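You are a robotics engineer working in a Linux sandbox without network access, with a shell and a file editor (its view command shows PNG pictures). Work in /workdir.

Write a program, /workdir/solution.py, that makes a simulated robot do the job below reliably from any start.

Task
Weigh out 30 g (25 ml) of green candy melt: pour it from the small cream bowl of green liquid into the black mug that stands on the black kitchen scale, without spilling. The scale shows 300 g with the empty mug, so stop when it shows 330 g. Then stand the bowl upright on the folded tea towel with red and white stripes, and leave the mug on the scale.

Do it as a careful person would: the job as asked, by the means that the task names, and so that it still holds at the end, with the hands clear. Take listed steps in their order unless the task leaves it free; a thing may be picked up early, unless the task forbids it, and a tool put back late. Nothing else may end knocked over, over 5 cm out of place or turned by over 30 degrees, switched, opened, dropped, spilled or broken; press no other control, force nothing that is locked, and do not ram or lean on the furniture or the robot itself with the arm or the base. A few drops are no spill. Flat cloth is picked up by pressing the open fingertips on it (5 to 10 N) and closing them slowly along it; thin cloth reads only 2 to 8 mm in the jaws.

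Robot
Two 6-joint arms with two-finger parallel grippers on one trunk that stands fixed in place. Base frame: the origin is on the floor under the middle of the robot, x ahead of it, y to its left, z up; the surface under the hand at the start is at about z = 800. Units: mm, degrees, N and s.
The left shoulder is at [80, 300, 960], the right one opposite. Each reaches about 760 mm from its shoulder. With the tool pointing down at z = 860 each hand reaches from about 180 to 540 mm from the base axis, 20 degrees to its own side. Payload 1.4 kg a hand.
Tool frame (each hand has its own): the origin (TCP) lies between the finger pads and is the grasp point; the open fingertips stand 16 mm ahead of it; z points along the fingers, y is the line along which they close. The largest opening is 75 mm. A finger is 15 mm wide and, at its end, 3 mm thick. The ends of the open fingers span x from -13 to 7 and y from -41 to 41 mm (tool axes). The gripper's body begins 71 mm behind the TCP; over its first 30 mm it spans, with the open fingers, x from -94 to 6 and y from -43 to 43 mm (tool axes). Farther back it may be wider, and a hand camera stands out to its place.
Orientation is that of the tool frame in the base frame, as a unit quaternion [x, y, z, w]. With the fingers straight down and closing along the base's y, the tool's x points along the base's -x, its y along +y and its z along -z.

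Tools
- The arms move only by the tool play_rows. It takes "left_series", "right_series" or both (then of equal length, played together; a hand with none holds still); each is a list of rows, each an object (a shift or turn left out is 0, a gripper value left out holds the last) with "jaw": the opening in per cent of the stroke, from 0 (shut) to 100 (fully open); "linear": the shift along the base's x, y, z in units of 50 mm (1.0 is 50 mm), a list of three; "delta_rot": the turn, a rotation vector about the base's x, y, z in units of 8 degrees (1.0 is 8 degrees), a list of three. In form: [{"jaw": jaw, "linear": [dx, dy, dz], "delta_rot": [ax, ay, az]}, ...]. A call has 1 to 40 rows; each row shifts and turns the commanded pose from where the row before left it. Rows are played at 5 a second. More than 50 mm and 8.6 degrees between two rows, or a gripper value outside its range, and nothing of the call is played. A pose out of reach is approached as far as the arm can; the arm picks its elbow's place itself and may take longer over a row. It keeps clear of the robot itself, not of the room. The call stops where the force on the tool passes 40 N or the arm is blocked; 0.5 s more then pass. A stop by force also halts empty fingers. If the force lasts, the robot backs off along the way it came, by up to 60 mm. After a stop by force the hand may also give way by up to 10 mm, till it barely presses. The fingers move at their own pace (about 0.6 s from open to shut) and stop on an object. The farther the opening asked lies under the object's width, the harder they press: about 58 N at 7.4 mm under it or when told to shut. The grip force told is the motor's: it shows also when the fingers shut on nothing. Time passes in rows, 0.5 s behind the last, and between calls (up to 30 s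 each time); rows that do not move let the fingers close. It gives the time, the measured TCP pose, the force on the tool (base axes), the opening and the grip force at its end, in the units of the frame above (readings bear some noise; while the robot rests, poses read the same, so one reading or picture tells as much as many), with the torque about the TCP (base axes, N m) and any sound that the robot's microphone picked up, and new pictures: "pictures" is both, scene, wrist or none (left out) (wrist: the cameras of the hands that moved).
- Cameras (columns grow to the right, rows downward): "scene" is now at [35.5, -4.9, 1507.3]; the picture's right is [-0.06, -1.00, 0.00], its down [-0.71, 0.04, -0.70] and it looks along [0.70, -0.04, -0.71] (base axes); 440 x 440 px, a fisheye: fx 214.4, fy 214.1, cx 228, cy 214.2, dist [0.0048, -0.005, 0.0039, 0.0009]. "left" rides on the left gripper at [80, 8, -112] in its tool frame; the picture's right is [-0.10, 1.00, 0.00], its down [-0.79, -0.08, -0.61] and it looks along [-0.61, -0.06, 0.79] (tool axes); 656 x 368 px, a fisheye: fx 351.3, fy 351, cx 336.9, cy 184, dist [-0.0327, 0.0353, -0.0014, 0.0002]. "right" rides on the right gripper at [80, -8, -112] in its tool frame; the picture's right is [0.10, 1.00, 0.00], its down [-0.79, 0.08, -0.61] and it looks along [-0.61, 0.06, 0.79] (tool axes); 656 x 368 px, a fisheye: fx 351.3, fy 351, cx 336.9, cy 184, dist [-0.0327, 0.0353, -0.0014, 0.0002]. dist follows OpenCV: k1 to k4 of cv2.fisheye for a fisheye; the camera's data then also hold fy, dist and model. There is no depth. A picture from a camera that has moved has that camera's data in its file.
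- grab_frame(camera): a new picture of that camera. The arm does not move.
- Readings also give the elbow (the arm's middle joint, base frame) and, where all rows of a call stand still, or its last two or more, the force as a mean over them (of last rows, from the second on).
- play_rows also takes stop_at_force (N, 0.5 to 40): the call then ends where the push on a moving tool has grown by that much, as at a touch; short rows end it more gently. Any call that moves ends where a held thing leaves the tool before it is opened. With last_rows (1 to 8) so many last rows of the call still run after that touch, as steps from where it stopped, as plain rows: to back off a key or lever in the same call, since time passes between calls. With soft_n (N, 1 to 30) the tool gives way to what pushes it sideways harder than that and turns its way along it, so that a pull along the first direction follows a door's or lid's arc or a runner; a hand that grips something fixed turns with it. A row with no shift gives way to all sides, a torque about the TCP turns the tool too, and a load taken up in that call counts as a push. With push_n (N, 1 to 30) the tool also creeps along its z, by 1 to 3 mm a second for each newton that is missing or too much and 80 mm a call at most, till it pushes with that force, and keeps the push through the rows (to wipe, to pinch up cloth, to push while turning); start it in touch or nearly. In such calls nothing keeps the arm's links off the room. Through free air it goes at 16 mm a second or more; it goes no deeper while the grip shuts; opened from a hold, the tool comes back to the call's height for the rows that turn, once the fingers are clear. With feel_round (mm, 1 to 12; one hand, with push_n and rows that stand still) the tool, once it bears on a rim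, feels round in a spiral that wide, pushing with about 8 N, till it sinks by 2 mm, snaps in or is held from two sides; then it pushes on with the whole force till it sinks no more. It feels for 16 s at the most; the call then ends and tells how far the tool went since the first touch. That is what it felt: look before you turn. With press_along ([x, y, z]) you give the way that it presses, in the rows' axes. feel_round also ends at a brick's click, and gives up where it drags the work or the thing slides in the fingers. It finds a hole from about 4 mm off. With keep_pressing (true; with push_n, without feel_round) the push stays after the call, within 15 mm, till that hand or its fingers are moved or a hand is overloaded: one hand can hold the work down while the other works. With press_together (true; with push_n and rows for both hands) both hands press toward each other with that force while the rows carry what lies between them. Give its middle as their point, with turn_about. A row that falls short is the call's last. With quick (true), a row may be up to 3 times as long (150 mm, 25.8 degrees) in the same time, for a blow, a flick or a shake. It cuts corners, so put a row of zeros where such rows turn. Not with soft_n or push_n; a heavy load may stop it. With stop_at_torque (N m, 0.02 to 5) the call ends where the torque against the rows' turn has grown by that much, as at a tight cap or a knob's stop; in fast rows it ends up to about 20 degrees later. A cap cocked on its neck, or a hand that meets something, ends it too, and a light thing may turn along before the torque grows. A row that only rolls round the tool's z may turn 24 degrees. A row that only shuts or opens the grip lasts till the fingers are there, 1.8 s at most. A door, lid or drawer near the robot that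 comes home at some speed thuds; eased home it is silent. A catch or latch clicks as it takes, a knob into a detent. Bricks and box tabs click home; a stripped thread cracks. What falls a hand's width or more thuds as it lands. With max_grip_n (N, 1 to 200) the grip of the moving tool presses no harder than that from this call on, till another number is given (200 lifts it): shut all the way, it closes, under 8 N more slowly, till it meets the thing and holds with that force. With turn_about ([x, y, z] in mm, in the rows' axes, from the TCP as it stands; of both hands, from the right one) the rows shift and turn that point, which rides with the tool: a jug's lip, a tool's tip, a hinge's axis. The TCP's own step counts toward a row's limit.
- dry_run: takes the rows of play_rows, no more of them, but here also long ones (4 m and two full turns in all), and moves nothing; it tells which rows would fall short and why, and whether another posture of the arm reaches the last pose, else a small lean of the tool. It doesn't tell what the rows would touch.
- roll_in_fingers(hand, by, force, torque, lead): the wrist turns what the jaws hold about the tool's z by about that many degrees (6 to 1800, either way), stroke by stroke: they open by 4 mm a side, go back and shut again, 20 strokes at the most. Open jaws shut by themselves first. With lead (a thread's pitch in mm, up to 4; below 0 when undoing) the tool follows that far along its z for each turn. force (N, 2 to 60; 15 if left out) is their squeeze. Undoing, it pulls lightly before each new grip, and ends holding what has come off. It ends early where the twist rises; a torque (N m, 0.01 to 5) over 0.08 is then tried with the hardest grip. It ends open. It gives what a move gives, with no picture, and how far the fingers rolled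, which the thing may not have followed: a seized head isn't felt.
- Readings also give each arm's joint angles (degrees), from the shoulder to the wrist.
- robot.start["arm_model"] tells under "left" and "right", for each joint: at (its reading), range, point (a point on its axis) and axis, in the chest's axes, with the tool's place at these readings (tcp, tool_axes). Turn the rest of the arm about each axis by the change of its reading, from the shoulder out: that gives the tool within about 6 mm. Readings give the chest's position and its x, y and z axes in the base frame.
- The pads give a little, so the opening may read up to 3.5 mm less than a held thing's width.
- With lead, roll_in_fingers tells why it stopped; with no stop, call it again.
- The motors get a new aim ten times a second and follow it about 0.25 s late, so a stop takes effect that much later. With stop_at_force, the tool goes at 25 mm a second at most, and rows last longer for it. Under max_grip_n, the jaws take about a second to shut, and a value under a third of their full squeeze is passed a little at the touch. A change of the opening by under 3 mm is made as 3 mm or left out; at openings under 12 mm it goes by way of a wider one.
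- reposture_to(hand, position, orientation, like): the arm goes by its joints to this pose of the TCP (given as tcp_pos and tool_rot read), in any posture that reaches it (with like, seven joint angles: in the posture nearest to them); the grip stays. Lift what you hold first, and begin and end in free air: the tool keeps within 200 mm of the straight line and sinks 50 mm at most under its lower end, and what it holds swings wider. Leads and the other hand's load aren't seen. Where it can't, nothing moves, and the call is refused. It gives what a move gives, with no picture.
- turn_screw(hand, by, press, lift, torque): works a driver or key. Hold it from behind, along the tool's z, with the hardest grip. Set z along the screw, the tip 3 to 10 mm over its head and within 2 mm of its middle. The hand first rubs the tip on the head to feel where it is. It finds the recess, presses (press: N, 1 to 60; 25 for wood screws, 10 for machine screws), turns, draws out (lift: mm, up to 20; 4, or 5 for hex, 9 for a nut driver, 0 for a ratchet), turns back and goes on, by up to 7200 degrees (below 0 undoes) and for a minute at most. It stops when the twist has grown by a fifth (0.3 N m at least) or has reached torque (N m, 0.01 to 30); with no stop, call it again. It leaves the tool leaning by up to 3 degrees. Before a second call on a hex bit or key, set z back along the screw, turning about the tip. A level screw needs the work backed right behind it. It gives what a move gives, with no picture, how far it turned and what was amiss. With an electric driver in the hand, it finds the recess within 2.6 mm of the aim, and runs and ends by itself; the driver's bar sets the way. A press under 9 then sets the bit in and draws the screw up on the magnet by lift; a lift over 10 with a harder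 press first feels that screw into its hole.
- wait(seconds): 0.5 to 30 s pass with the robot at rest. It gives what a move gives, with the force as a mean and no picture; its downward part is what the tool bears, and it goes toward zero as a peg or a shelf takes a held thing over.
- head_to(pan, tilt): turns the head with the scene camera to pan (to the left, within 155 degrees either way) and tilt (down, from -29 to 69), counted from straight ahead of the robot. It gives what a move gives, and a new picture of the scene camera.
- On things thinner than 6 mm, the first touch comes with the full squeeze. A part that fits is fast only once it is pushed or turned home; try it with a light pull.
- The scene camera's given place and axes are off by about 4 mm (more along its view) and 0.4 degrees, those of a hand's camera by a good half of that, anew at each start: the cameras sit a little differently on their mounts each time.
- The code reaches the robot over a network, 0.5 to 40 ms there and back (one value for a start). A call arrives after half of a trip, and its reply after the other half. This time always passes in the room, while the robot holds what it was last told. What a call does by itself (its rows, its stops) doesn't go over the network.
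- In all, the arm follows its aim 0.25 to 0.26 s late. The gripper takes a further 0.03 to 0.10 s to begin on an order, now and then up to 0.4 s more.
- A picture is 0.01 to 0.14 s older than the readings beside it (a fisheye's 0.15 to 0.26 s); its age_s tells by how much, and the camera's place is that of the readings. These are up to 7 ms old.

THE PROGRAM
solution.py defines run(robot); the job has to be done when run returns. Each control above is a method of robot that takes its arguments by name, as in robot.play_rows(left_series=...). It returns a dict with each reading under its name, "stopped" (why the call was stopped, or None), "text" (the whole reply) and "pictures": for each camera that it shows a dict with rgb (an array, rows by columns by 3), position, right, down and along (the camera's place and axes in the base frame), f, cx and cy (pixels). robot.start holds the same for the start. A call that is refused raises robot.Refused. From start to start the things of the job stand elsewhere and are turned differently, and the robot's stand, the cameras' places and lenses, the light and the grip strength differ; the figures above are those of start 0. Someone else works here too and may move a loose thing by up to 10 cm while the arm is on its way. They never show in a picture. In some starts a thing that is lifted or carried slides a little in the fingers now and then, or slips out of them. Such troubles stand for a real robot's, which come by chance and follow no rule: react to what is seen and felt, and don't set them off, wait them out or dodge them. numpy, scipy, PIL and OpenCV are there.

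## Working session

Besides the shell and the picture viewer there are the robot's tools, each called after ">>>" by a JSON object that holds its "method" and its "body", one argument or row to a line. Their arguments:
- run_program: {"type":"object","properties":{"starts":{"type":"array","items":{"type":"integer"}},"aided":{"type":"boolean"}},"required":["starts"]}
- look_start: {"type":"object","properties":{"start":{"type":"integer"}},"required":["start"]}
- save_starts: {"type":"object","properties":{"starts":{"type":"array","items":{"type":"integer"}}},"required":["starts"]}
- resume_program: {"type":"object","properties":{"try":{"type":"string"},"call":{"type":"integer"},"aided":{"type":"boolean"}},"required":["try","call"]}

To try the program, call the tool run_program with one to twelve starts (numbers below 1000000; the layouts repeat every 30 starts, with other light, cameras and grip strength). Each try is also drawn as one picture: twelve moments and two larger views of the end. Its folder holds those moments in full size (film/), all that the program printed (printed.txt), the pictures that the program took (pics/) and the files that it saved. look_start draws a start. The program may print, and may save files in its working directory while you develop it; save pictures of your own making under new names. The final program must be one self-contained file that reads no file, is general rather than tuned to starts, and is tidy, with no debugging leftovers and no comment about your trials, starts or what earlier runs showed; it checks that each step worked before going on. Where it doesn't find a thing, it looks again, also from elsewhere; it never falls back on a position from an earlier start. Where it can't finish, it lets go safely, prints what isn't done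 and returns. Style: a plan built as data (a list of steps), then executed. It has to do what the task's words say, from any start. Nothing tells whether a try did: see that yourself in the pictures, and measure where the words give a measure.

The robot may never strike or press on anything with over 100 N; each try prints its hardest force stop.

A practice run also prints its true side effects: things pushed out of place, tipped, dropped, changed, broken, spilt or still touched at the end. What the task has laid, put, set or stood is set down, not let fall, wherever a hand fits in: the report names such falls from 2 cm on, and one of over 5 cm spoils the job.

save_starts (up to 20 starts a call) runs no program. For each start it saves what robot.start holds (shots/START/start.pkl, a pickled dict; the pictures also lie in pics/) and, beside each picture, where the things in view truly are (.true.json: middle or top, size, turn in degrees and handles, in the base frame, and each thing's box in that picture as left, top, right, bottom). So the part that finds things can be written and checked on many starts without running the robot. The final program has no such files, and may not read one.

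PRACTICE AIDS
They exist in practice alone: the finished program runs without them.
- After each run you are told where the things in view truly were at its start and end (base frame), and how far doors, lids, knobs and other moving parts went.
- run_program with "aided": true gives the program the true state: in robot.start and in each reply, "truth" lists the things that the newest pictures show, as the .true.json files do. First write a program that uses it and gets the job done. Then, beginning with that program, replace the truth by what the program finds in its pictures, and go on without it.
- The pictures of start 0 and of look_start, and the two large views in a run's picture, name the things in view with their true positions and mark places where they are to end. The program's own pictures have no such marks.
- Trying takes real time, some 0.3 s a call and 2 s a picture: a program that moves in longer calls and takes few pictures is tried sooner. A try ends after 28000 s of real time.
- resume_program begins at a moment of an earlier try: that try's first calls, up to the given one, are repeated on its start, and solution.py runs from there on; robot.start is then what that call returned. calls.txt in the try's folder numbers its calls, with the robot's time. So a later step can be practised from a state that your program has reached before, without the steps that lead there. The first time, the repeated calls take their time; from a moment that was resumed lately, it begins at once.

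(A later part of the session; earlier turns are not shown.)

```bash
cd /workdir; cat src/g_job.py
```

```text
# ---------------------------------------------------------------- the job

HEAD_POSES = [(0, 50), (0, 62), (-18, 45), (18, 45)]
GOOD_BOWL_FIT, GOOD_HELD_FIT, GOOD_MUG_FIT = 0.38, 0.45, 0.42
LOOSE_DEPTH, LOOSE_WIDTH = 10.0, 2.4
ROUNDS, PORTIONS = 8, 12


class Job:
    """The steps of the job, and what is known so far."""

    def __init__(self, robot):
        self.link = Link(robot)
        self.arms = [Arm(self.link, hand) for hand in ("left", "right")]
        self.bowl = self.mug = self.scale = self.towel = None
        self.holder = self.viewer = self.display = None
        self.grip = self.grip_width = self.home = self.pour_yaw = self.pour_way = None
        self.candles, self.bad_grasps, self.bad_views = [], [], []
        self.sag, self.headroom = np.zeros(3), 0
        self.flow_tilt, self.grams = DRY_TILT, EMPTY_GRAMS
        self.weighed = False

    # -- what is known

    def posts(self):
        plate = [[*apply(self.scale, [x, 0, 0]), SCALE_SIZE[1] / 2 + 5] for x in (-30, 30)]
        return self.candles + plate + [[*self.mug, MUG_R]]

    def over_towel(self, point):
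        return np.abs(apply(np.linalg.inv(self.towel), point)[:2]).max() < TOWEL_SIDE / 2 - 30

    def bowl_is_wanted(self):
        return not self.holder and not (self.weighed and self.over_towel(self.bowl))

    def held_pose(self):
        return self.holder.pose @ np.linalg.inv(self.grip)

    def has_slid(self):
        return abs(self.holder.width - self.grip_width) > 0.15

    # -- looking round

    def park_free_hands(self):
        if self.holder and self.holder.width < 0.6:
            self.holder = None
        for arm in self.arms:
            if arm is not self.holder:
                if arm is not self.viewer:
                    if arm.width < 30:
                        arm.set_jaws([45] * 3)
                    arm.rise()
                arm.park()
        self.viewer = self.display = None

    def hold_aside(self):
        self.raise_bowl()
        self.carry(plan_aside(self.holder.kin, self.grip, self.held_pose()), 80)

    def survey(self):
        for pan, tilt in HEAD_POSES:
            cam = Camera(self.link.call("head_to", pan=pan, tilt=tilt)["pictures"]["scene"])
            towel, scale = find_towel(cam), find_scale(cam)
            mug = None if scale is None else find_mug(cam, scale)
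            bowl = None if towel is None else find_bowl(cam, towel[2, 3], towel[:3, 3], TOWEL_SIDE / 2)
            if bowl is None:
                bowl = self.bowl if self.holder else find_bowl(cam, TABLE, np.array([450, 0]), 430)
            found = {"towel": towel, "scale": scale, "mug": mug, "bowl": bowl}
            missing = [name for name, place in found.items() if place is None]
            if not missing:
                self.towel, self.scale, self.mug, self.bowl = towel, scale, mug, bowl
                self.candles = self.candles if self.holder else find_candles(cam)
                return
        raise Setback("cannot see the " + " or the ".join(missing))

    # -- taking the bowl

    def sight_bowl(self, arm, expected, span):
        """The pose of the standing bowl, from the hand's camera."""
        cam = arm.look()
        bowl, fit = locate(cam, expected, bowl_outline, span)
        from_above = unit(cam.p - bowl[:3, 3])[2] > 0.25
        if fit < GOOD_BOWL_FIT or gap(bowl, expected)[0] > span or from_above and not shows_green(cam, bowl):
            raise Setback("the bowl does not stand where it was seen")
        return bowl

    def pick_up(self):
        arm, lean, swing = plan_grasp(self.arms, self.bowl, self.mug, self.posts(), self.bad_grasps)
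        yaw = heading(arm.kin.shoulder, self.bowl) + arm.kin.side * swing
        self.bad_grasps.append((arm, swing))
        high, look = approach(arm.kin, level(self.bowl + 8 * UP, yaw), lean)[:2]
        arm.swing(trace(arm.kin, [high])[0])
        arm.line(look)
        bowl = self.sight_bowl(arm, level(self.bowl, yaw), 45)
        lean = bent_elbow_lean(arm, bowl, lean, 6)
        arm.nudge(approach(arm.kin, bowl, lean)[2], 40, jaws=[45])
        bowl = self.sight_bowl(arm, level(bowl[:3, 3], yaw), 14)
        grip = pinch(arm.kin.side, bent_elbow_lean(arm, bowl, lean, 3))
        for _ in range(3):
            bowl = self.straddle_rim(arm, bowl, yaw, grip)
            if self.shut_on_rim(arm, bowl, pinch_depth(grip) - 5):
                self.home, self.bad_grasps = level(bowl[:3, 3], yaw), []
                return self.lift_off()
        raise Setback("the fingers did not get a firm hold of the bowl's wall")

    def straddle_rim(self, arm, bowl, yaw, grip):
        """Brings the open fingers astride the rim, and gives the bowl's pose as last seen."""
        arm.nudge(shifted(bowl @ grip, 1.5 * UP), 25)
        for tries in range(10):
            bowl = self.sight_bowl(arm, level(bowl[:3, 3], yaw), 12)
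            shift = (bowl @ grip)[:3, 3] - arm.pose[:3, 3]
            ahead, across, up = shift @ bowl[:3, :3]
            slack = 1 + 0.1 * max(0, tries - 2)
            if abs(across) < 2.3 * slack and -1.8 * slack < up < 3.5 * slack and abs(ahead) < 6:
                return bowl
            if abs(ahead + 0.7 * up) > 5:
                arm.nudge(bowl @ grip, 15)
            else:
                arm.trim(0.8 * shift, bowl[:3, 0])
        raise Setback("the fingers did not get astride the rim")

    def shut_on_rim(self, arm, bowl, least_depth):
        """Shuts the fingers slowly, and opens them again unless they have the wall deep between them."""
        arm.set_jaws([38, 31, 24, 17, 10, 0, 0, 0, 0])
        held, fit = locate_held(arm.look(), bowl, arm.pose)
        grip = np.linalg.inv(held if fit > GOOD_HELD_FIT else bowl) @ arm.pose
        if 1.5 < arm.width < 12 and pinch_depth(grip) > least_depth:
            self.holder, self.grip, self.grip_width, self.sag = arm, grip, arm.width, np.zeros(3)
            return True
        arm.set_jaws([12, 20, 28, 36, 45, 45])
        return False

    def lift_off(self):
        """Lifts from the shoulder, so that the bowl is not dragged."""
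        arm, ground = self.holder, self.holder.pose[2, 3]
        for step in [[0, -4.5, -0.5, -1, 0, 0]] + [[0, -1.5, 0, 0, 0, 0]] * 5:
            arm.line(arm.kin.forward(arm.q_aim + step), 40)
            if arm.pose[2, 3] > ground + 20:
                break
        self.follow_bowl()
        self.check_firm()
        self.raise_bowl()

    # -- carrying it

    def check_hold(self):
        if self.holder.width < 0.6:
            raise Setback("the bowl has slipped out of the fingers")

    def follow_bowl(self):
        """Looks where the bowl now sits in the fingers, and gives the picture.

        If the picture leaves doubt and the fingers have closed much further, the bowl counts as hanging by its rim.
        """
        arm = self.holder
        cam = arm.look()
        self.check_hold()
        bowl, fit = locate_held(cam, self.held_pose(), arm.pose)
        if fit > GOOD_HELD_FIT:
            self.grip = np.linalg.inv(bowl) @ arm.pose
        elif arm.width < max(LOOSE_WIDTH, 0.6 * self.grip_width):
            self.grip = shifted(self.grip, (pinch_depth(self.grip) - LOOSE_DEPTH / 2) * UP)
        self.grip_width = arm.width
        return cam

    def check_firm(self):
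        if self.has_slid():
            self.follow_bowl()
        if pinch_depth(self.grip) < LOOSE_DEPTH or self.holder.width < LOOSE_WIDTH:
            self.give_up_hold()

    def give_up_hold(self):
        """Puts the bowl down, so that it is picked up anew unless the melt is as good as weighed out."""
        self.weighed = self.grams >= WANTED_GRAMS - 1
        if np.linalg.norm((self.held_pose() - self.home)[:2, 3]) < 100:
            self.stand_bowl(self.home, 10)
        else:
            self.park_free_hands()
            self.raise_bowl()
            self.set_on_towel()
        self.flow_tilt = max(DRY_TILT, self.flow_tilt - 8)
        raise Setback("the hold was no longer good, so the bowl was put down")

    def steer(self, bowl, speed, spin=20):
        """Takes the held bowl to a pose, and learns how far the arm falls short for the next move."""
        goal = bowl @ self.grip
        if gap(self.holder.pose, goal)[0] > 100:
            self.sag = 8 * UP
        self.holder.line(shifted(goal, self.sag), speed, spin)
        self.check_hold()
        miss = goal[:3, 3] - self.holder.pose[:3, 3]
        if np.linalg.norm(miss) > 3 and not self.holder.fell_short:
            self.sag = np.clip(self.sag + 0.6 * miss, -30, 30)

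    def carry(self, bowl, speed, spin=20):
        if self.has_slid():
            self.follow_bowl()
        self.steer(bowl, speed, spin)

    def raise_bowl(self):
        """Levels the bowl and raises it over all that stands near, drawing it in if the arm is stretched."""
        kin, now = self.holder.kin, self.held_pose()
        back = np.clip(np.linalg.norm((now[:3, 3] - kin.shoulder)[:2]) - 520, 0, 65)
        spot = now[:3, 3] - back * along(heading(kin.shoulder, now[:3, 3]))
        self.carry(level([spot[0], spot[1], CARRY_HEIGHT], heading(np.zeros(2), now[:2, 0])), 60)

    def bring_to_mug(self):
        arm = self.holder
        self.check_firm()
        try:
            self.pour_yaw, self.pour_way = cheapest(pour_headings(arm.kin, self.grip, self.mug), "reach the mug")[0], None
            peek = plan_peek(arm, self.grip, self.mug, self.pour_yaw)
        except Setback:
            self.give_up_hold()
        self.carry(level(peek[:3, 3] + 45 * UP, self.pour_yaw), 80)
        self.carry(shifted(peek, 15 * UP), 40, 8)
        self.carry(peek, 30)
        cam = self.follow_bowl()
        self.check_firm()
        cam.hide_behind(apply(self.held_pose(), BOWL_HULL))
        mug, fit = locate(cam, pose(self.mug), mug_outline, 42, tilt=3.0)
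        if fit < GOOD_MUG_FIT or np.linalg.norm(mug[:3, 3] - self.mug) > 42:
            raise Setback("the mug does not stand where it was seen")
        self.mug = mug[:3, 3]
        self.choose_way()
        self.carry(shifted(self.pour_pose(PEEK_TILT), 10 * UP), 40)

    # -- weighing

    def pour_pose(self, tilt):
        return pour_pose(self.mug + self.headroom * UP, self.pour_yaw, self.pour_way, tilt)

    def choose_way(self):
        """Chooses which way to tip the bowl as it now sits in the fingers."""
        tilts = np.linspace(max(PEEK_TILT, self.flow_tilt - 16), np.clip(self.flow_tilt + 10, 42, FULL_TILT), 3)
        mug = self.mug + self.headroom * UP + self.sag
        options = pour_ways(self.holder.kin, self.grip, mug, self.pour_yaw, tilts, self.pour_way)
        if not options:
            self.give_up_hold()
        way = min(options)[1]
        if way != self.pour_way:
            self.pour_way, self.flow_tilt = way, max(DRY_TILT, self.flow_tilt - 4)

    def read_scale(self):
        return self.display.read(self.viewer.look(settle=False))

    def steady_grams(self):
        """What the scale shows once it has stopped changing, or None where it can't be read."""
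        last = None
        for _ in range(5):
            self.link.call("wait", seconds=1.0)
            grams = self.read_scale()
            if grams is not None and grams == last and EMPTY_GRAMS - 3 <= grams < EMPTY_GRAMS + 150:
                return grams
            last = grams
        return None

    def change_view(self):
        """Brings the free hand's camera to a new place over the display."""
        arm, kin = next(arm for arm in self.arms if arm is not self.holder), self.holder.kin
        tipping = [self.pour_pose(tilt) for tilt in (0, 25, 50)]
        others = np.vstack([balls(kin, kin.inverse(B @ self.grip, self.holder.q)[0]) for B in tipping]
                           + [[*apply(B, -10 * UP), BOWL_R + 3] for B in tipping])
        if self.viewer:
            arm.park()
        face = self.scale @ pose([DISPLAY_X, 0, 0])
        q = plan_view(arm, face[:3, 3], others, self.posts() + handle_posts(self.mug), self.bad_views)
        self.viewer, self.display = arm, Display(face)
        arm.swing(q)

    def give_up_view(self):
        self.bad_views.append(self.viewer.q_aim)
        self.display = None

    def weigh(self):
        """Reads the resting scale, from other places where glare or an arm is in the way."""
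        for _ in range(4):
            if self.display is None:
                self.change_view()
            grams = self.steady_grams()
            if grams is not None:
                self.grams = grams
                return
            self.give_up_view()
        raise Setback("cannot read the scale")

    def stream(self, goal):
        """Tips the bowl bit by bit, ever more gently, until the scale is about to show the goal.

        While the melt runs in, the display can jump either way. Only its rises count, so the portion errs low.
        A leap of a few grams is partly the stream's push; a far greater one means that the bowl touches the mug.
        """
        tilt, shown, counted, history, unread, push = self.flow_tilt, self.grams, self.grams, [], 0, 0
        self.steer(self.pour_pose(tilt), 30, 12)
        while not self.has_slid() and not self.holder.fell_short:
            self.steer(self.pour_pose(tilt), 30, 15)
            self.flow_tilt = tilt
            grams, now = self.read_scale(), self.link.readings["clock"]
            if grams is None:
                unread += 1
                if unread > 1:
                    return self.give_up_view()
                continue
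            if grams > shown + 20:
                self.headroom += 8
                return
            push = 2 if grams > shown + 3 else push
            counted += grams - shown if grams >= shown else 1
            shown, history, unread = grams, history[-3:] + [(now, counted)], 0
            flow = (counted - history[0][1]) / max(now - history[0][0], 0.5)
            missing = goal + push - counted
            if missing <= 0.9 * flow:
                return
            if flow < min(1.8, 0.2 + 0.1 * missing):
                if tilt >= FULL_TILT and flow == 0:
                    raise Setback("no more runs out of the bowl")
                tilt = min(FULL_TILT, tilt + (1.5 if counted <= EMPTY_GRAMS else 0.7 if missing > 4 else 0.5))

    def stop_stream(self):
        self.steer(shifted(self.pour_pose(max(0, self.flow_tilt - 16)), 6 * UP), 60, 25)
        self.flow_tilt = max(DRY_TILT, self.flow_tilt - 1.5)
        self.link.call("wait", seconds=3.0)

    def pour(self):
        """Pours most of the melt, then tops up; after each portion it reads the resting scale."""
        for _ in range(PORTIONS):
            if self.grams >= WANTED_GRAMS:
                break
            self.check_firm()
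            self.choose_way()
            try:
                self.stream(WANTED_GRAMS - (2 if WANTED_GRAMS - self.grams > 15 else 0))
            finally:
                self.stop_stream()
            self.weigh()
        self.carry(shifted(self.pour_pose(0), 25 * UP), 40, 12)
        self.weigh()
        if self.grams < WANTED_GRAMS - 1:
            raise Setback(f"the scale shows only {self.grams} g")
        self.weighed = True

    # -- setting it down

    def check_towel(self):
        if towel_has_moved(Camera(self.link.call("grab_frame", camera="scene")["pictures"]["scene"]), self.towel):
            raise Setback("the towel does not lie where it was seen")

    def hover_over(self, place):
        self.carry(shifted(place, (max(self.held_pose()[2, 3], FREE_HEIGHT + 10) - place[2, 3]) * UP), 80)
        self.carry(shifted(place, 60 * UP), 60)

    def stand_bowl(self, place, doubt):
        """Lowers the bowl until the arm no longer follows, within doubt of the place's height, and lets go."""
        arm, free_lag = self.holder, math.inf
        self.carry(shifted(place, 30 * UP), 40)
        for _ in range(16):
            arm.line(shifted(arm.aim, -4 * UP), 15)
            self.check_hold()
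            lag = arm.pose[2, 3] - arm.aim[2, 3]
            free_lag = min(free_lag, lag)
            if lag > free_lag + 7 and self.held_pose()[2, 3] < place[2, 3] + doubt:
                break
        else:
            raise Setback("the bowl does not touch down")
        arm.set_jaws([12, 20, 28, 36, 45, 45])
        self.holder = None
        arm.line(shifted(arm.aim, 50 * UP), 40)

    def set_on_towel(self):
        self.check_towel()
        self.follow_bowl()
        place = plan_set_down(self.holder.kin, self.grip, self.towel[:3, 3], self.posts() + handle_posts(self.mug))
        self.hover_over(place)
        self.check_towel()
        self.stand_bowl(place, 22)

    def put_back(self):
        self.raise_bowl()
        self.hover_over(self.home)
        self.stand_bowl(self.home, 10)

    def check_result(self):
        if not self.over_towel(self.bowl):
            raise Setback("the bowl does not stand on the towel")
        if self.grams > WANTED_GRAMS + 2:
            print(f"Not as asked: the scale shows {self.grams} g, more than {WANTED_GRAMS} g.")
        else:
            print(f"Done: the scale shows {self.grams} g and the bowl stands on the towel.")

    def let_go_safely(self):
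        """Stands a held bowl on the towel, or else where it came from, and takes the hands away."""
        for action in (self.park_free_hands, lambda: self.holder and self.set_on_towel(),
                       lambda: self.holder and self.put_back(), self.park_free_hands):
            try:
                action()
            except Setback as setback:
                print(f"While letting go: {setback}.")


Step = collections.namedtuple("Step", "goal action needed", defaults=[lambda: True])


def build_plan(job):
    def unweighed():
        return not job.weighed

    def holding():
        return job.holder

    return [
        Step("take the free hands out of the way", job.park_free_hands),
        Step("hold the bowl out of the view", job.hold_aside, holding),
        Step("find the bowl, the scale, the mug and the towel", job.survey),
        Step("pick up the bowl", job.pick_up, job.bowl_is_wanted),
        Step("bring the bowl over the mug", job.bring_to_mug, unweighed),
        Step("read the scale", job.weigh, unweighed),
        Step(f"pour until the scale shows {WANTED_GRAMS} g", job.pour, unweighed),
        Step("take the watching hand away", job.park_free_hands),
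        Step("stand the bowl on the towel", job.set_on_towel, holding),
        Step("take the hands away", job.park_free_hands),
        Step("look at the result", job.survey),
        Step("check the result", job.check_result),
    ]


def execute(plan):
    """Runs the steps that are still needed, and gives the one that failed, or None."""
    for step in plan:
        try:
            if step.needed():
                step.action()
        except Setback as setback:
            print(f"Could not {step.goal}: {setback}.")
            return step
    return None


def run(robot):
    job = Job(robot)
    plan = build_plan(job)
    for _ in range(ROUNDS):
        failed = execute(plan)
        if failed is None:
            return
    job.let_go_safely()
    print(f"Not done: {failed.goal}." + ("" if job.weighed else f" The {WANTED_GRAMS - EMPTY_GRAMS} g are not weighed out."))
```

```bash
cd /workdir; cat src/c_scene.py src/d_read.py src/e_arm.py
```

```text
# ---------------------------------------------------------------- things in the scene picture

class Map:
    """A scene picture drawn from above, as if all in it lay at one height. Rows run along x, columns along y."""
    CELL, CORNER, SHAPE = 2.0, np.array([100.0, -600.0]), (450, 600)

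    def __init__(self, cam, z):
        xy = np.moveaxis(np.indices(self.SHAPE), 0, -1) * self.CELL + self.CORNER
        self.points = np.dstack([xy, np.full(self.SHAPE, z)])
        self.colour = sample(log_colour(cam.rgb, 0.5), cam.project(self.points))
        self.light = self.colour.mean(2)
        red = self.colour[..., 0] - self.colour[..., 1]
        self.red = red - np.median(red[self.light > np.median(self.light)])

    def offsets(self, reach):
        n = round(reach / self.CELL)
        return np.mgrid[-n:n + 1, -n:n + 1] * self.CELL

    def peak(self, score):
        cell = np.unravel_index(score.argmax(), self.SHAPE)
        return float(score[cell]), self.points[cell]

    def within(self, middle, reach):
        return np.linalg.norm(self.points[..., :2] - middle[:2], axis=-1) < reach

    def stripes(self):
        return cv2.morphologyEx((self.red > 0.3).astype(np.uint8), cv2.MORPH_OPEN, np.ones((3, 3))) > 0


def blobs(mask):
    count, labels = cv2.connectedComponents(mask.astype(np.uint8))
    return [labels == i for i in range(1, count)]


def mean_over(img, mask):
    return cv2.filter2D(img, -1, (mask / mask.sum()).astype(np.float32))


def find_towel(cam):
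    """Pose of the middle of the top of the red-striped square, or None."""
    top = Map(cam, TABLE + TOWEL_H)
    stripes = top.stripes()
    whole = cv2.morphologyEx(stripes.astype(np.uint8), cv2.MORPH_CLOSE, np.ones((13, 13)))
    for blob in sorted(blobs(whole), key=np.sum, reverse=True):
        middle, sides, yaw = cv2.minAreaRect(top.points[blob, :2].astype(np.float32))
        share = stripes[blob].sum() * top.CELL ** 2 / TOWEL_SIDE ** 2
        if 0.75 * TOWEL_SIDE < min(sides) and max(sides) < 1.15 * TOWEL_SIDE and 0.25 < share < 0.8:
            return level([*middle, TABLE + TOWEL_H], yaw)
    return None


def towel_has_moved(cam, towel):
    """Whether red stripes show beside the place where the towel lay."""
    top = Map(cam, towel[2, 3])
    red = top.points[top.stripes() & top.within(towel[:3, 3], 200)]
    beside = np.abs(apply(np.linalg.inv(towel), red)).max(1) > TOWEL_SIDE / 2 + 12
    return beside.sum() * top.CELL ** 2 > 600


def find_scale(cam):
    """Pose of the middle of the dark plate whose light display lies towards its -x, or None."""
    top, found = Map(cam, TABLE + SCALE_H), []
    for yaw in range(-30, 31, 5):
        u, v = np.tensordot(turn(UP, -yaw)[:2, :2], top.offsets(150), 1)
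        plate = np.maximum(abs(u) - SCALE_SIZE[0] / 2, abs(v) - SCALE_SIZE[1] / 2)
        face = np.maximum(abs(u - DISPLAY_X) - DISPLAY_SIZE[0] / 2, abs(v) - DISPLAY_SIZE[1] / 2)
        lit = mean_over(top.light, face < 0) - mean_over(top.light, abs(face - 6) < 6)
        edge = mean_over(top.light, (abs(plate - 6) < 6) & (u < 20))
        edge -= mean_over(top.light, (abs(plate + 6) < 6) & (u < 20))
        found.append((*top.peak(np.minimum(lit, edge) + 0.2 * (lit + edge)), yaw))
    score, middle, yaw = max(found, key=lambda f: f[0])
    return level(middle, yaw) if score > 0.6 else None


def find_mug(cam, scale):
    """Middle of the mug's light rim over the scale, or None."""
    top = Map(cam, scale[2, 3] + MUG_H)
    r = np.hypot(*top.offsets(52))
    near = np.tensordot(unit((cam.p - scale[:3, 3])[:2]), top.offsets(52), 1) > 0.2 * r
    rim, inside, outside = abs(r - MUG_R + 2) < 2.5, abs(r - MUG_R + 10) < 3, abs(r - MUG_R - 6) < 3
    line = mean_over(top.light, rim) - mean_over(top.light, inside | outside)
    step = mean_over(top.light, (rim | inside) & near) - mean_over(top.light, outside & near)
    score, middle = top.peak((line + 0.3 * step) * top.within(scale[:3, 3], 100))
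    return middle if score > 0.33 else None


def find_bowl(cam, ground, middle, reach):
    """Middle of the rim of a bowl of green that stands at height ground within reach of middle, or None."""
    top = Map(cam, ground + BOWL_H)
    r = np.hypot(*top.offsets(56))
    yellow = top.colour[..., 1] > np.maximum(math.log(150), top.colour[..., 2] + 0.9)
    green = np.clip(-top.red / 0.35, 0, 1) * ~yellow
    disc = mean_over(green, r < BOWL_R - 6) - mean_over(green, abs(r - BOWL_R - 5) < 4)
    shading = mean_over(top.light ** 2, r < BOWL_R - 14) - mean_over(top.light, r < BOWL_R - 14) ** 2
    score, rim = top.peak((disc - np.minimum(np.sqrt(abs(shading)), 0.15)) * top.within(middle, reach))
    return rim if score > 0.52 else None


def find_candles(cam):
    """The glowing candles as upright posts (x, y, top, radius)."""
    rgb, posts = cam.rgb.astype(float), []
    for blob in blobs((rgb[..., :2].min(2) > 150) & (rgb[..., 2] < 0.3 * rgb[..., 1])):
        if blob.sum() > 80:
            ground = cam.on_level(np.argwhere(blob)[:, ::-1], TABLE)[:, :2] - cam.p[:2]
            near, far = np.percentile(np.linalg.norm(ground, axis=1), [0.5, 99.5])
            height = (cam.p[2] - TABLE) * (1 - (near + 1.6 * CANDLE_R) / far)
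            posts.append([*(cam.p[:2] + (near + CANDLE_R) * unit(ground.mean(0))), TABLE + height, CANDLE_R])
    return posts


# ---------------------------------------------------------------- the scale's display

# The digits 0 to 9 and the letter g, one character for each square mm.
GLYPHS = """
....--..... .....-..... ....--..... ....--..... ........... ...------.. ....---.... ..-------.. ....--..... ....--..... ............
..+####+... ...+###.... .-+####+-.. .-+####+-.. .....+##+.. .+#######+. ..-#####-.. -########+- .-+#####-.. ..+####+-.. ............
.+######+.. .+#####.... -########-. -########-. ....+###+.. -########+. .-#######+. -#########. -########+. .########.. ............
-##+..+##-. -######.... +##+..+##+. +##+..+##+. ...-####+.. -##+....... .###-.-##+. .--...-##+. -##+..-##+. -##+..+##+. ............
+##-..-##+. -+-.+##.... -+-...-##+. -+-...-##+. ...#####+.. -##-....... -##-....... ......+##-. +##-...##+. +##....###. .-+###++##-.
+##....##+. ....+##.... ......-##+. ......+##-. ..+#+-##+.. -##++++-... +##-....... .....+##-.. -##-..-##+. +##....+##. -#########+.
+##....###. ....###.... .....-###-. ...-++##-.. .-##..+#+.. -#######+-. +#######+.. ....-###... .-##++##+.. +##-..-###- +##+-.-###-.
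+##....###. ....###.... ....-###+.. ...+###+... .##-..+#+.. +###++###+. +####+###+. ....+##-... .-######-.. +###--+###- ###-...+##-.
+##....###. ....###.... ...+###+... ...-++##+.. +#+...+#+.. .--...-###- +##-..-###. ...-##+.... -###+-+##-. .+########. ###....-##-.
+##....##+. ....###.... ..+##+-.... ......+##+. ##+--+###-. .......+##- +##....###- ...###-.... +##-...###- ..----+###. ###....-##-.
+##-..-##+. ....###.... .+##+...... ---....###- ##########+ .......+##- +##....+##. ..-###..... ##+....+##- .......##+. ###....+##-.
-##+..+##-. ....###.... -##+....... ###...-###. -++++####+- +#+-..-###. -##+...##+. ..-##+..... +##....###- -++...-##-. +##-..-###-.
.###++##+.. -+++###+++. ####++++++. +###++###-. .....-##+.. +###++###+. .###++###-. ..+##+..... -##+-+###+. -###++###.. -###++####-.
.-######-.. +#########- ##########- .+######+.. .....-##+.. .+######+.. .-######+.. ..+##+..... .+######+.. .+######-.. .-########-.
...-++-.... .---------. ----------. ..--++-.... ......--... ..---+-.... ...--+-.... ..---...... ..-+++-.... ..--++-.... ...--..-##-.
........... ........... ........... ........... ........... ........... ........... ........... ........... ........... .--....+##-.
........... ........... ........... ........... ........... ........... ........... ........... ........... ........... -###+-+##+..
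........... ........... ........... ........... ........... ........... ........... ........... ........... ........... .+######+-..
"""
FACE = (144, 68)


def ink(glyph, left):
    """A glyph as it lies on the display's face, which is drawn at 2 px a mm with 5 mm of border."""
    cells = np.float32([[".-+#".index(c) / 3 for c in row.split()[glyph]] for row in GLYPHS.strip().splitlines()])
    return cv2.warpAffine(cells, np.float32([[2, 0, 2 * left + 0.5], [0, 2, 14.5]]), FACE)


def contrast(img, size=6.0):
    """The picture's fine detail at an even strength, free of glare and shade."""
    detail = img - cv2.GaussianBlur(img, (0, 0), size)
    return detail / np.sqrt(cv2.GaussianBlur(detail * detail, (0, 0), 1.5 * size) + 1e-6)


class Display:
    """Finds the scale's display in a hand's picture and reads its three digits."""

    def __init__(self, frame):
        self.frame, self.warp = frame, None
        self.blank = np.full(FACE[::-1], 0.15, np.float32)
        self.blank[10:58, 10:134] = 1
        self.blank -= ink(10, 49.75)
        self.digits = np.array([[ink(d, 10 + 11.2 * k) for d in range(10)] for k in range(3)])
        typical = self.blank - self.digits[0, 3] - self.digits[1:].mean(1).sum(0)
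        self.typical = contrast(cv2.GaussianBlur(typical, (0, 0), 1.5))

    def pixels(self, cam, warp, size):
        """Where the points of a drawing lie in the picture; warp takes them to mm on the display."""
        uv = np.stack([*np.meshgrid(np.arange(size[0]), np.arange(size[1])), np.ones(size[::-1])], -1) @ warp.T
        return cam.project(apply(self.frame, np.stack([-uv[..., 1], -uv[..., 0], 0 * uv[..., 0]], -1)))

    def find(self, cam, grey):
        wide = np.array([[1.0, 0, -120], [0, 1.0, -100]])
        top = contrast(cv2.GaussianBlur(sample(grey, self.pixels(cam, wide, (240, 200))), (0, 0), 0.8), 3.0)
        found = []
        for size, angle in itertools.product((0.88, 0.94, 1.0, 1.07, 1.14), range(-12, 13, 3)):
            M = cv2.getRotationMatrix2D((72, 34), angle, size / 2) + [[0, 0, -36], [0, 0, -17]]
            match = cv2.matchTemplate(top, cv2.warpAffine(self.typical, M, (72, 34)), cv2.TM_CCOEFF_NORMED)
            _, score, _, at = cv2.minMaxLoc(match)
            found.append((score, M + np.c_[np.zeros((2, 2)), at + wide[:, 2]]))
        return max(found, key=lambda f: f[0])[1]

    def settle(self, cam, grey, warp):
        face = cv2.GaussianBlur(sample(grey, self.pixels(cam, warp, FACE)), (0, 0), 1.0)
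        try:
            score, step = cv2.findTransformECC(self.typical, contrast(face), np.eye(2, 3, dtype=np.float32),
                                               cv2.MOTION_AFFINE, (3, 25, 1e-3), None, 3)
        except cv2.error:
            return warp, 0.0
        return warp @ np.vstack([step, [0, 0, 1]]), score

    def digit_fits(self, seen, kernel):
        """How well each digit, blurred by the kernel, fits at each of the three places."""
        shown, fits = self.digits.mean(1), np.zeros((3, 10))
        for k in (0, 2, 1, 2):
            x, rest = round(20 + 22.4 * k), self.blank - shown.sum(0) + shown[k]
            for d, digit in enumerate(self.digits[k]):
                look = contrast(cv2.filter2D(rest - digit, -1, kernel))[13:46, x:x + 21]
                fits[k, d] = cv2.matchTemplate(seen[12:47, x - 2:x + 23], look, cv2.TM_CCOEFF_NORMED).max()
            shown[k] = self.digits[k, fits[k].argmax()]
        return fits

    def read(self, cam):
        """The grams shown, or None where the picture leaves doubt."""
        grey = cam.rgb.astype(np.float32).mean(2)
        warp, score = (None, 0.0) if self.warp is None else self.settle(cam, grey, self.warp)
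        if score < 0.75:
            warp, score = self.settle(cam, grey, self.settle(cam, grey, self.find(cam, grey))[0])
        if score < 0.6:
            return None
        self.warp, uv = warp, self.pixels(cam, warp, FACE)
        seen = contrast(cv2.GaussianBlur(sample(grey, uv), (0, 0), 0.8))
        offsets = np.moveaxis(np.mgrid[-7:8, -7:8], 0, -1) @ [uv[35, 49] - uv[34, 49], uv[34, 50] - uv[34, 49]]
        kernels = [np.exp(-0.5 * (offsets ** 2).sum(-1) / blur ** 2) for blur in (0.7, 1.05, 1.5)]
        fits = max((self.digit_fits(seen, k / k.sum()) for k in kernels), key=lambda f: f.max(1).sum())
        second, best = np.sort(fits)[:, -2:].T
        digits, sure = fits.argmax(1), (best > 0.72) & (1 - best < 0.75 * (1 - second))
        if not sure[0]:
            digits[0] = EMPTY_GRAMS // 100
        return int(digits @ [100, 10, 1]) if sure[1:].all() else None


# ---------------------------------------------------------------- moving the arms

class Link:
    """The robot's controls, with the newest value of each reading."""

    def __init__(self, robot):
        self.robot, self.readings = robot, dict(robot.start)

    def call(self, control, **arguments):
        try:
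            reply = getattr(self.robot, control)(**arguments)
        except self.robot.Refused as refusal:
            raise Setback(f"{control} was refused: {refusal}")
        self.readings.update(reply)
        return reply


class Arm:
    """One arm. It keeps apart where it was told to go (aim) and where its soft joints got to (pose)."""
    FRICTION = np.array([0.25, 0.8, 0.5, 0.45, 0.45, 0.4])

    def __init__(self, link, hand):
        self.link, self.hand = link, hand
        self.kin = Kinematics(link.readings, hand)
        self.aim_at_pose()
        self.fell_short = False
        self.lens = Camera(link.readings["pictures"][hand])
        self.mount = np.linalg.inv(self.pose) @ pose(self.lens.p, self.lens.R)
        self.mount[:3, 3] += camera_shift(self.lens.placed(self.mount), self.width)

    def reading(self, name):
        return self.link.readings[f"{self.hand}_{name}"]

    @property
    def width(self):
        return self.reading("width")

    @property
    def pose(self):
        return pose(self.reading("tcp_pos"), Rot.from_quat(self.reading("tool_rot")).as_matrix())

    @property
    def q(self):
        return self.kin.inverse(self.pose, np.array(self.reading("joint angles"))[Kinematics.MOVING])[0]

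    def aim_at_pose(self):
        self.aim, self.q_aim, self.slack = self.pose, self.q, np.zeros(6)

    def camera_at(self, tool):
        return self.lens.placed(tool @ self.mount)

    def look(self, settle=True):
        if settle:
            self.link.call("wait", seconds=0.5)
        cam = self.camera_at(self.pose)
        cam.rgb = self.link.call("grab_frame", camera=self.hand)["pictures"][self.hand]["rgb"]
        for corners in fingers(self.width):
            cam.hide_behind(apply(self.pose, corners))
        return cam

    def play(self, poses, jaws=None):
        for first in range(0, len(poses), 40):
            part, rows = poses[first:first + 40], []
            for i, (A, B) in enumerate(zip([self.aim] + part, part)):
                rows.append({"linear": ((B[:3, 3] - A[:3, 3]) / 50).tolist(),
                             "delta_rot": (rotvec(B[:3, :3] @ A[:3, :3].T) / 8).tolist()})
                if jaws is not None:
                    rows[-1]["jaw"] = float(jaws[min(first + i, len(jaws) - 1)])
            lag = self.q_aim - self.q
            reply = self.link.call("play_rows", **{self.hand + "_series": rows})
            self.fell_short = any("out of reach" in name for name in reply)
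            if reply["stopped"]:
                self.aim_at_pose()
                raise Setback(f"the {self.hand} arm was stopped: {reply['stopped']}")
            if self.fell_short:
                return self.aim_at_pose()
            self.aim, self.q_aim = part[-1], self.kin.inverse(part[-1], self.q)[0]
            self.slack = np.clip(self.slack + self.q_aim - self.q - lag, -self.FRICTION, self.FRICTION)

    @staticmethod
    def eased(seconds):
        count = max(1, math.ceil(7.5 * seconds))
        s = np.arange(1, count + 1) / count
        return s * s * (3 - 2 * s)

    def line(self, goal, speed=120, spin=25, jaws=None):
        distance, angle = gap(self.aim, goal)
        self.play([blend(self.aim, goal, s) for s in self.eased(max(distance / speed, angle / spin))], jaws)

    def swing(self, q):
        distance, angle = gap(self.aim, self.kin.forward(q))
        seconds = max(np.abs(q - self.q_aim).max() / 25, distance / 140, angle / 25)
        self.play([self.kin.forward(self.q_aim + s * (q - self.q_aim)) for s in self.eased(seconds)])

    def set_jaws(self, jaws):
        self.play([self.aim] * len(jaws), jaws)

    def nudge(self, goal, speed, jaws=None):
        """Aims so that the joints, friction and all, come to rest at the goal."""
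        step = self.kin.inverse(goal, self.q)[0] - self.q
        extra = self.FRICTION * np.clip(step / 0.25, -1, 1) - self.slack
        self.line(self.kin.forward(self.q_aim + step + extra), speed, jaws=jaws)

    def trim(self, shift, loose):
        """Shifts the tool a little with the wrist alone; along the way `loose` it may end anywhere."""
        T, points, axes = self.kin.chain(self.q)
        across, wrist, step = np.eye(3) - np.outer(loose, loose), slice(3, 5), np.zeros(6)
        J = np.radians(across @ np.cross(axes, T[:3, 3] - points).T)
        step[wrist] = np.linalg.lstsq(J[:, wrist], across @ shift, rcond=None)[0]
        step += np.where(abs(step) > 0.2, 0.5 * (self.FRICTION * np.sign(step) - self.slack), 0)
        self.line(self.kin.forward(self.q_aim + step), 20)

    def rise(self):
        """Lifts the empty hand over all that stands near, pitching it forward where the reach asks for it."""
        p = self.aim[:3, 3]
        axis = along(heading(self.kin.shoulder, p) + 90)
        goals = [pose([p[0], p[1], FREE_HEIGHT], turn(axis, -pitch) @ self.aim[:3, :3]) for pitch in range(0, 41, 5)]
        if p[2] < FREE_HEIGHT - 5:
            self.line(next((T for T in goals if trace(self.kin, [T], self.q)), goals[0]), 80)

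    def park(self):
        goal = pose([300, 400 * self.kin.side, FREE_HEIGHT + 15], pointing_down(15 * self.kin.side, 15))
        if gap(self.aim, goal)[0] > 1:
            self.swing(self.kin.inverse(goal, EASY_POSTURE)[0])
        if self.width < 70:
            self.set_jaws([100] * 4)
```

```bash
cd /workdir; cat src/f_plan.py; cat dev/wrap.py; cat dev/build.sh; cat dev/pour.sh; cat dev/held.sh
```

```text
# ---------------------------------------------------------------- choosing poses

FREE_HEIGHT, CARRY_HEIGHT = TABLE + 185, TABLE + 225
LEANS = range(24, 63, 2)
PINCH_DEPTHS = [40, 52, 62], [25, 22, 18]  # less deep at a great lean, where the wall's curve wedges the fingers
LIP_PAST_MIDDLE, POUR_CLEARANCE = 8.0, 18.0
PEEK_TILT, DRY_TILT, FULL_TILT = 3.0, 8.0, 60.0
EASY_POSTURE = np.array([0.0, 30.0, 90.0, 20.0, 90.0, 0.0])
BOWL_HULL = np.vstack([circle(r, z, 24) for r, z in [(BOWL_R, 0), *BOWL_PROFILE, (20, -BOWL_H)]])
HAND_BALLS = np.array([[88, 0, -123, 20], [50, 0, -124, 12], [-3, 18, 5, 10], [-3, -18, 5, 10],
                       [-18, 22, -35, 22], [-18, -22, -35, 22], [-20, 25, -86, 30], [-20, -25, -86, 30],
                       [-66, 25, -86, 32], [-66, -25, -86, 32], [-44, 0, -135, 42], [-44, 0, -185, 45]], float)
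TRUNK, TABLE_THINGS = [0, 0, 2000, 100], [500, 0, TABLE + 30, 2000]


def hand_balls(tool):
    return np.c_[apply(tool, HAND_BALLS[:, :3]), HAND_BALLS[:, 3]]


def balls(kin, q):
    """Balls (x, y, z, radius) that cover a hand and its arm."""
    tool, points, _ = kin.chain(q)
    links = np.vstack([np.linspace(points[1], points[2], 5), np.linspace(points[2], points[3], 5)])
    return np.vstack([hand_balls(tool), np.c_[links, np.full(10, 48.0)]])


def room(spheres, posts):
    """The least gap between balls and upright posts (x, y, top, radius)."""
    posts = np.asarray(posts, float)[:, None]
    beside = np.hypot(spheres[:, 0] - posts[..., 0], spheres[:, 1] - posts[..., 1]) - posts[..., 3]
    over = spheres[:, 2] - posts[..., 2]
    distance = np.where((beside > 0) & (over > 0), np.hypot(beside, over), np.maximum(beside, over))
    return float((distance - spheres[:, 3]).min())


def handle_posts(mug):
    """Posts that cover the mug's handle, whichever way it points."""
    return [[*(mug - 12 * UP), MUG_R + 24], [*(mug - 30 * UP), MUG_R + 38]]


def apart(a, b):
    """The least gap between two sets of balls."""
    return float((np.linalg.norm(a[:, None, :3] - b[:, :3], axis=2) - a[:, None, 3] - b[:, 3]).min())


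def joint_room(kin, q):
    """Degrees to the nearest joint limit or to a nearly straight elbow."""
    return float(min((q - kin.low).min(), (kin.high - q).min(), q[2] - 18))


def trace(kin, poses, q=EASY_POSTURE):
    """Joint angles along straight lines through the poses, or None where they leave the arm's reach."""
    path = []
    for A, B in zip(poses[:1] + poses, poses):
        distance, angle = gap(A, B)
        count = max(1, math.ceil(max(distance / 35, angle / 12)))
        for i in range(1, count + 1):
            q, miss = kin.inverse(blend(A, B, i / count), q, 25)
            if miss > 0.5 or joint_room(kin, q) < 5:
                return None
            path.append(q)
    return path


def cheapest(options, what):
    """The option (cost, ...) that costs least, without its cost."""
    if not options:
        raise Setback(f"found no way to {what}")
    return min(options, key=lambda option: option[0])[1:]


def pinch(side, lean):
    """The tool's pose in the bowl's frame (origin mid rim), astride the wall on its left (1) or right (-1)."""
    out, forward = np.array([0.0, side, 0.0]), np.array([1.0, 0.0, 0.0])
    depth, slope, lean = np.interp(lean, *PINCH_DEPTHS), math.radians(WALL_SLOPE), math.radians(lean)
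    down_wall = -math.cos(slope) * UP - math.sin(slope) * out
    y = side * (math.cos(slope) * out - math.sin(slope) * UP)
    z = math.cos(lean) * down_wall + math.sin(lean) * forward
    tips = ((BOWL_R - 2.2) * out + (depth - FINGER[2, 0] * math.sin(lean)) * down_wall
            + min(0.5 * depth * math.tan(lean), 10) * forward)
    return pose(tips - FINGER[2, 2] * z, np.array([np.cross(y, z), y, z]).T)


def pinch_depth(grip):
    """How far below the rim the fingertips reach."""
    return -apply(grip, FINGER[1:3])[:, 2].min()


def approach(kin, bowl, lean):
    """Tool poses on the way to the pinch: in free air, where the camera has a good look, just over the rim, on it."""
    grasp, way = bowl @ pinch(kin.side, lean), heading(kin.shoulder, bowl[:3, 3])

    def raised(back, rise, nod):
        return pose(grasp[:3, 3] - (back + 2.5 * nod) * along(way) + rise * UP, turn(along(way + 90), nod) @ grasp[:3, :3])

    nod = 0.75 * max(0, lean - 28)
    return [raised(80, 150, nod), raised(58, 55, nod), raised(13, 30, 0), grasp]


def plan_grasp(arms, rim, mug, posts, failed):
    """The arm, the fingers' lean and their swing, unlike those that failed, for pinching the rim on that arm's side."""
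    @functools.lru_cache(None)
    def pour_cost(arm, lean):
        return min([cost for cost, _ in pour_headings(arm.kin, pinch(arm.kin.side, lean), mug)], default=math.inf)

    options = []
    for swings in ((20, 30, 40), (-10, 0, 10, 50, 60, 70)):
        for arm, swing, lean in itertools.product(arms, swings, LEANS):
            yaw = heading(arm.kin.shoulder, rim) + arm.kin.side * swing
            poses = [shifted(T, 8 * UP) for T in approach(arm.kin, level(rim, yaw), lean)]
            path = trace(arm.kin, poses[-1:]) and trace(arm.kin, poses)
            swept = path and np.vstack([balls(arm.kin, q) for q in path])
            if path and room(swept, posts + [TRUNK]) > 8 and pour_cost(arm, lean) < math.inf:
                cost = (0.4 * abs(lean - 38) + 0.6 * max(0, lean - 54) + 0.8 * max(0, 38 - path[-1][2])
                        + 0.4 * max(0, max(q[2] for q in path) - 150)
                        + 0.3 * max(0, 45 - room(swept, posts)) + 0.2 * max(0, 20 - room(swept, handle_posts(mug)))
                        + 0.05 * abs(swing - 30) + 0.4 * pour_cost(arm, lean) + 5 * failed.count((arm, swing)))
                options.append((cost, arm, lean, swing))
        if options:
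            break
    return cheapest(options, "reach the bowl")


def bent_elbow_lean(arm, bowl, lean, margin):
    """The least lean from this one on that leaves the elbow well bent, even if the bowl stands farther by margin."""
    farther = shifted(bowl, margin * along(heading(arm.kin.shoulder, bowl[:3, 3])))
    for lean in range(lean, LEANS[-1] + 1):
        path = trace(arm.kin, [farther @ pinch(arm.kin.side, lean)], arm.q)
        if path and path[0][2] > 34:
            break
    return lean


def pour_pose(mug, yaw, way, tilt):
    """The bowl's pose, tipped towards the heading `way`, with both its lip and its foot over the mug's mouth.

    A slow stream clings to the outer wall and drips off farther down, so the lip goes past the mug's middle.
    """
    tipped = pose(R=turn(along(way + 90), tilt)) @ level(-BOWL_R * along(way), yaw)
    height = POUR_CLEARANCE - apply(tipped, BOWL_HULL)[:, 2].min()
    return shifted(tipped, mug + height * UP + LIP_PAST_MIDDLE * along(way))


def strain(kin, path):
    """A cost for coming near the joints' limits."""
    return max(0, 30 - min(min(joint_room(kin, q), 170 - q[2]) for q in path))


def pour_headings(kin, grip, mug):
    """The bowl's headings over the mug, as (cost, heading); cheap where the arm can tip it away from the fingers."""
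    options = []
    for swing in range(-40, 61, 10):
        yaw = heading(kin.shoulder, mug) + kin.side * swing
        poses = [pour_pose(mug, yaw, yaw - 90 * kin.side, tilt) for tilt in (0, 30, FULL_TILT)]
        if trace(kin, [shifted(poses[0], 15 * UP) @ grip]):
            path = trace(kin, [B @ grip for B in [shifted(poses[0], 50 * UP)] + poses])
            options.append(((strain(kin, path) if path else 80) + 0.1 * abs(swing - 10), yaw))
    return options


def pour_ways(kin, grip, mug, yaw, tilts, present):
    """Headings to tip the bowl to, as (cost, heading). Tipping it partly back towards the wrist shortens the reach."""
    options = []
    for back in (0, 15, 30, 45):
        way = yaw - (90 + back) * kin.side
        path = trace(kin, [pour_pose(mug, yaw, way, tilt) @ grip for tilt in tilts])
        if path:
            options.append((strain(kin, path) + 0.1 * back + 6 * (way != present), way))
    return options


def plan_peek(arm, grip, mug, yaw):
    """A pose of the bowl beside the mug at which the holding hand's camera sees the mug's whole rim."""
    way, options = yaw - 90 * arm.kin.side, []
    ring = mug + np.vstack([circle(MUG_R, n=24), circle(MUG_R + 10, n=24)])
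    for short, back, rise in itertools.product((45, 65, 85), (0, 20, 40), (0, 8, 16)):
        B = shifted(pour_pose(mug, yaw, way, PEEK_TILT), rise * UP - short * along(way) - back * along(yaw))
        if trace(arm.kin, [shifted(B, 45 * UP) @ grip, B @ grip]):
            cam = arm.camera_at(B @ grip)
            cam.hide_behind(apply(B, BOWL_HULL))
            options.append((-sample(cam.free, cam.project(ring)).mean() - 0.003 * rise + 0.0005 * (back + short), B))
    return cheapest(options, "look at the mug")[0]


def plan_aside(kin, grip, start):
    """A pose of the held bowl that leaves the scene camera's view of the table free."""
    options = []
    for bearing, distance, swing, drop in itertools.product((28, 20), (350, 400, 450, 500), (0, 20), (0, 30)):
        spot = kin.shoulder + distance * along(kin.side * bearing)
        B = level([spot[0], spot[1], CARRY_HEIGHT - drop], kin.side * (bearing + swing))
        if trace(kin, [blend(start, B, 0.3) @ grip, B @ grip]):
            options.append((gap(start, B)[0] - 20 * bearing + 10 * drop + max(0, 400 - distance), B))
    return cheapest(options, "hold the bowl aside")[0]


def plan_set_down(kin, grip, spot, posts):
    """The bowl's pose on the spot, turned so that the arm can stand it there."""
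    options = []
    for swing in range(-30, 61, 10):
        place = level(spot + BOWL_H * UP, heading(kin.shoulder, spot) + kin.side * swing)
        path = trace(kin, [shifted(place @ grip, rise * UP) for rise in (110, -10)])
        free = min(room(balls(kin, q), posts) for q in path) if path else -99
        if free > -5:
            tight = min(joint_room(kin, q) for q in path)
            options.append((max(0, 25 - tight) + 0.5 * max(0, 50 - free) + 0.1 * abs(swing - 20), place))
    return cheapest(options, "set the bowl down")[0]


def plan_view(arm, display, others, posts, tried):
    """Joint angles, unlike those tried, at which this hand's camera reads the display clear of the other arm."""
    def clearance(spheres):
        return min(room(spheres, posts + [TRUNK, TABLE_THINGS]), apart(spheres, others) - 5)

    kin, options = arm.kin, []
    camera_axes = turn([0, 1, 0], 16) @ np.array([[0, 0, 1], [-1, 0, 0], [0, -1, 0]])
    views = [(distance / math.sin(math.radians(slope)), distance, slope)
             for distance in (200, 230, 260, 290) for slope in (35, 45, 55, 65, 75)]
    for coarseness, distance, slope in sorted(views):
        for bearing, roll in itertools.product(range(70, 181, 15), range(0, 360, 30)):
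            sight = turn(UP, kin.side * bearing + 180) @ turn([0, 1, 0], slope)
            eye = display - distance * sight[:, 0]
            tool = pose(eye, sight @ turn([1, 0, 0], roll) @ camera_axes) @ np.linalg.inv(arm.mount)
            in_sight = apart(np.c_[np.linspace(eye, display, 8)[:6], np.full(6, 35)], others) > 0
            path = in_sight and clearance(hand_balls(tool)) > 25 and trace(kin, [tool])
            free = path and clearance(np.vstack([balls(kin, q) for q in np.linspace(arm.q_aim, path[0], 12)]))
            if path and free > 25:
                q = path[0]
                cost = (0.1 * coarseness + 0.4 * max(0, 55 - free) + 0.5 * max(0, 20 - joint_room(kin, q))
                        + 0.3 * max(0, -10 - q[1]) + sum(max(0, 40 - np.abs(q - old).max()) for old in tried))
                options.append((cost, q))
        if any(cost < 0.1 * coarseness + 2 for cost, _ in options):
            break
    return cheapest(options, "see the scale's display")[0]


# ======== development wrapper
import pickle, builtins, time, traceback
np.set_printoptions(precision=1, suppress=True, linewidth=200)
def log(*a):
    with open('log.txt', 'a') as f: builtins.print(*a, file=f)
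def print(*a):
    log('##', *a); builtins.print(*a)
_S = dict(n=0, link=None, job=None, quiet=False)
def _tr(name='small bowl'):
    return [(t['centre'], t['yaw'], t['tilt']) for t in _S['link'].readings.get('truth', []) if t['name'] == name]
_call = Link.call
def call(self, control, **kw):
    _S['link'] = self
    r = _call(self, control, **kw); _S['n'] += 1
    if r.get('pictures') and not _S['quiet']:
        pickle.dump({k: v for k, v in self.readings.items() if k != 'arm_model'}, open(f"rep{_S['n']:03d}.pkl", 'wb'))
    for k in r:
        if 'out of reach' in k: log(_S['n'], 'SHORT', r[k])
    if r.get('stopped'): log(_S['n'], 'STOPPED', r['stopped'], r.get('text', '')[:300])
    return r
Link.call = call
_locate = locate
def locate(cam, T, outline, span, **kw):
    M, s = _locate(cam, T, outline, span, **kw)
    pickle.dump(dict(cam=cam.__dict__, T=T, M=M, outline=outline.__name__, span=span, kw=kw, s=s), open(f"fit{_S['n']:03d}{outline.__name__[0]}.pkl", 'wb'))
    log(_S['n'], outline.__name__[:4], span, 'fit %.2f' % s, 'at', M[:3, 3], 'd', M[:3, 3] - T[:3, 3], 'tilt', M[:2, 2] * 57.3, apply(M, [0, 0, -19.5]) if outline is bowl_outline else '', _tr('small bowl' if outline is bowl_outline else 'mug'))
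    return M, s
def _wrap(cls, name, after):
    f = getattr(cls, name)
    def g(self, *a, **k):
        r = f(self, *a, **k); after(self, r, *a); return r
    g.__name__ = name
    setattr(cls, name, g)
def _arm(tag):
    return lambda a, r, *x: log(_S['n'], tag, a.hand, 'p', a.pose[:3, 3], 'lag', a.aim[:3, 3] - a.pose[:3, 3], 'q4 %.0f' % a.q[2], 'w', a.width, 'F', a.reading('force'))
_lh = locate_held
def locate_held(cam, T, tool):
    M, s = _lh(cam, T, tool); B = np.linalg.inv(M) @ tool
    pickle.dump(dict(cam=cam.__dict__, T=T, M=M, outline='bowl_outline', span=0, tool=tool, s=s), open(f"fit{_S['n']:03d}h.pkl", 'wb'))
    w = min(_S['link'].readings[h + '_width'] for h in ('left', 'right'))
    log(_S['n'], 't%.0f HELD fit %.2f w %.1f depth %.1f lean %.1f slope %.1f tilt %.1f' % (_S['link'].readings['clock'], s, w, pinch_depth(B), np.degrees(np.arctan2(-B[2, 0], -B[2, 2])), np.degrees(np.arcsin(abs(B[2, 1]))), np.degrees(np.arccos(M[2, 2]))), 'd', M[:3, 3] - T[:3, 3], _tr())
    return M, s
for n in ('nudge', 'trim', 'set_jaws', 'swing'): _wrap(Arm, n, _arm(n))
_wrap(Arm, 'line', lambda a, r, goal, speed=0, *x: speed == 15 and _S['job'].holder and _arm('line')(a, r))
_wrap(Job, '__init__', lambda j, r, *x: _S.update(job=j))
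_wrap(Job, 'survey', lambda j, r: log(_S['n'], 'survey bowl', j.bowl, 'mug', j.mug, 'towel', j.towel[:3, 3], 'scale', j.scale[:3, 3], np.array(j.candles).round().tolist()))
def _carry(j, r, B, *x):
    H = j.held_pose()
    _S['carry'] = '%d t%.1f carry tilt %.1f/%.1f err %s sag %s w %.1f q4 %.0f' % (_S['n'], j.link.readings['clock'], math.degrees(math.acos(min(1, B[2, 2]))), math.degrees(math.acos(min(1, H[2, 2]))), H[:3, 3] - B[:3, 3], j.sag, j.holder.width, j.holder.q[2])
    if not _S['quiet']: log(_S['carry'])
_wrap(Job, 'steer', _carry)
_wrap(Job, 'read_scale', lambda j, r: log(_S['carry'] if _S['quiet'] else _S['n'], '->', r))
_stream = Job.stream
def stream(self, rise):
    log('stream to', rise)
    _S['quiet'] = True
    try: return _stream(self, rise)
    finally: _S['quiet'] = False
Job.stream = stream
_pg = plan_grasp
def plan_grasp(*a):
    r = _pg(*a); log('grasp', r[0].hand, r[1], round(r[2])); return r

_wrap(Job, 'choose_way', lambda j, r: log(_S['n'], 'way back', round(abs(j.pour_way - j.pour_yaw) - 90)))
#!/bin/bash
cd /workdir; cat src/[a-z]_*.py $@ > solution.py; python3 -c "import ast;ast.parse(open('solution.py').read())"; wc -l solution.py
for d in "$@"; do echo "== $d"; grep -E -- '->|stream to' $d/log.txt | awk '{ if ($1=="stream") {printf "\n  "; last=""} else if ($3=="carry") {split($5,a,"/"); if ($NF!="300") {if (a[1]!=last) printf "(%s)", a[1]; printf "%s ", $NF}; last=a[1]} else printf "[%s] ", $NF }' ; echo; done
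for d in "$@"; do echo "== $d $(grep grasp\  $d/log.txt | head -1) $(grep 'grip force' $d/log.txt)"; grep HELD $d/log.txt | awk '{printf "%s:w%s/d%s/l%s/s%s  ", $2,$7,$9,$11,$13}'; echo; grep -E '^##|STOPPED' $d/log.txt | cut -c1-160; done
```

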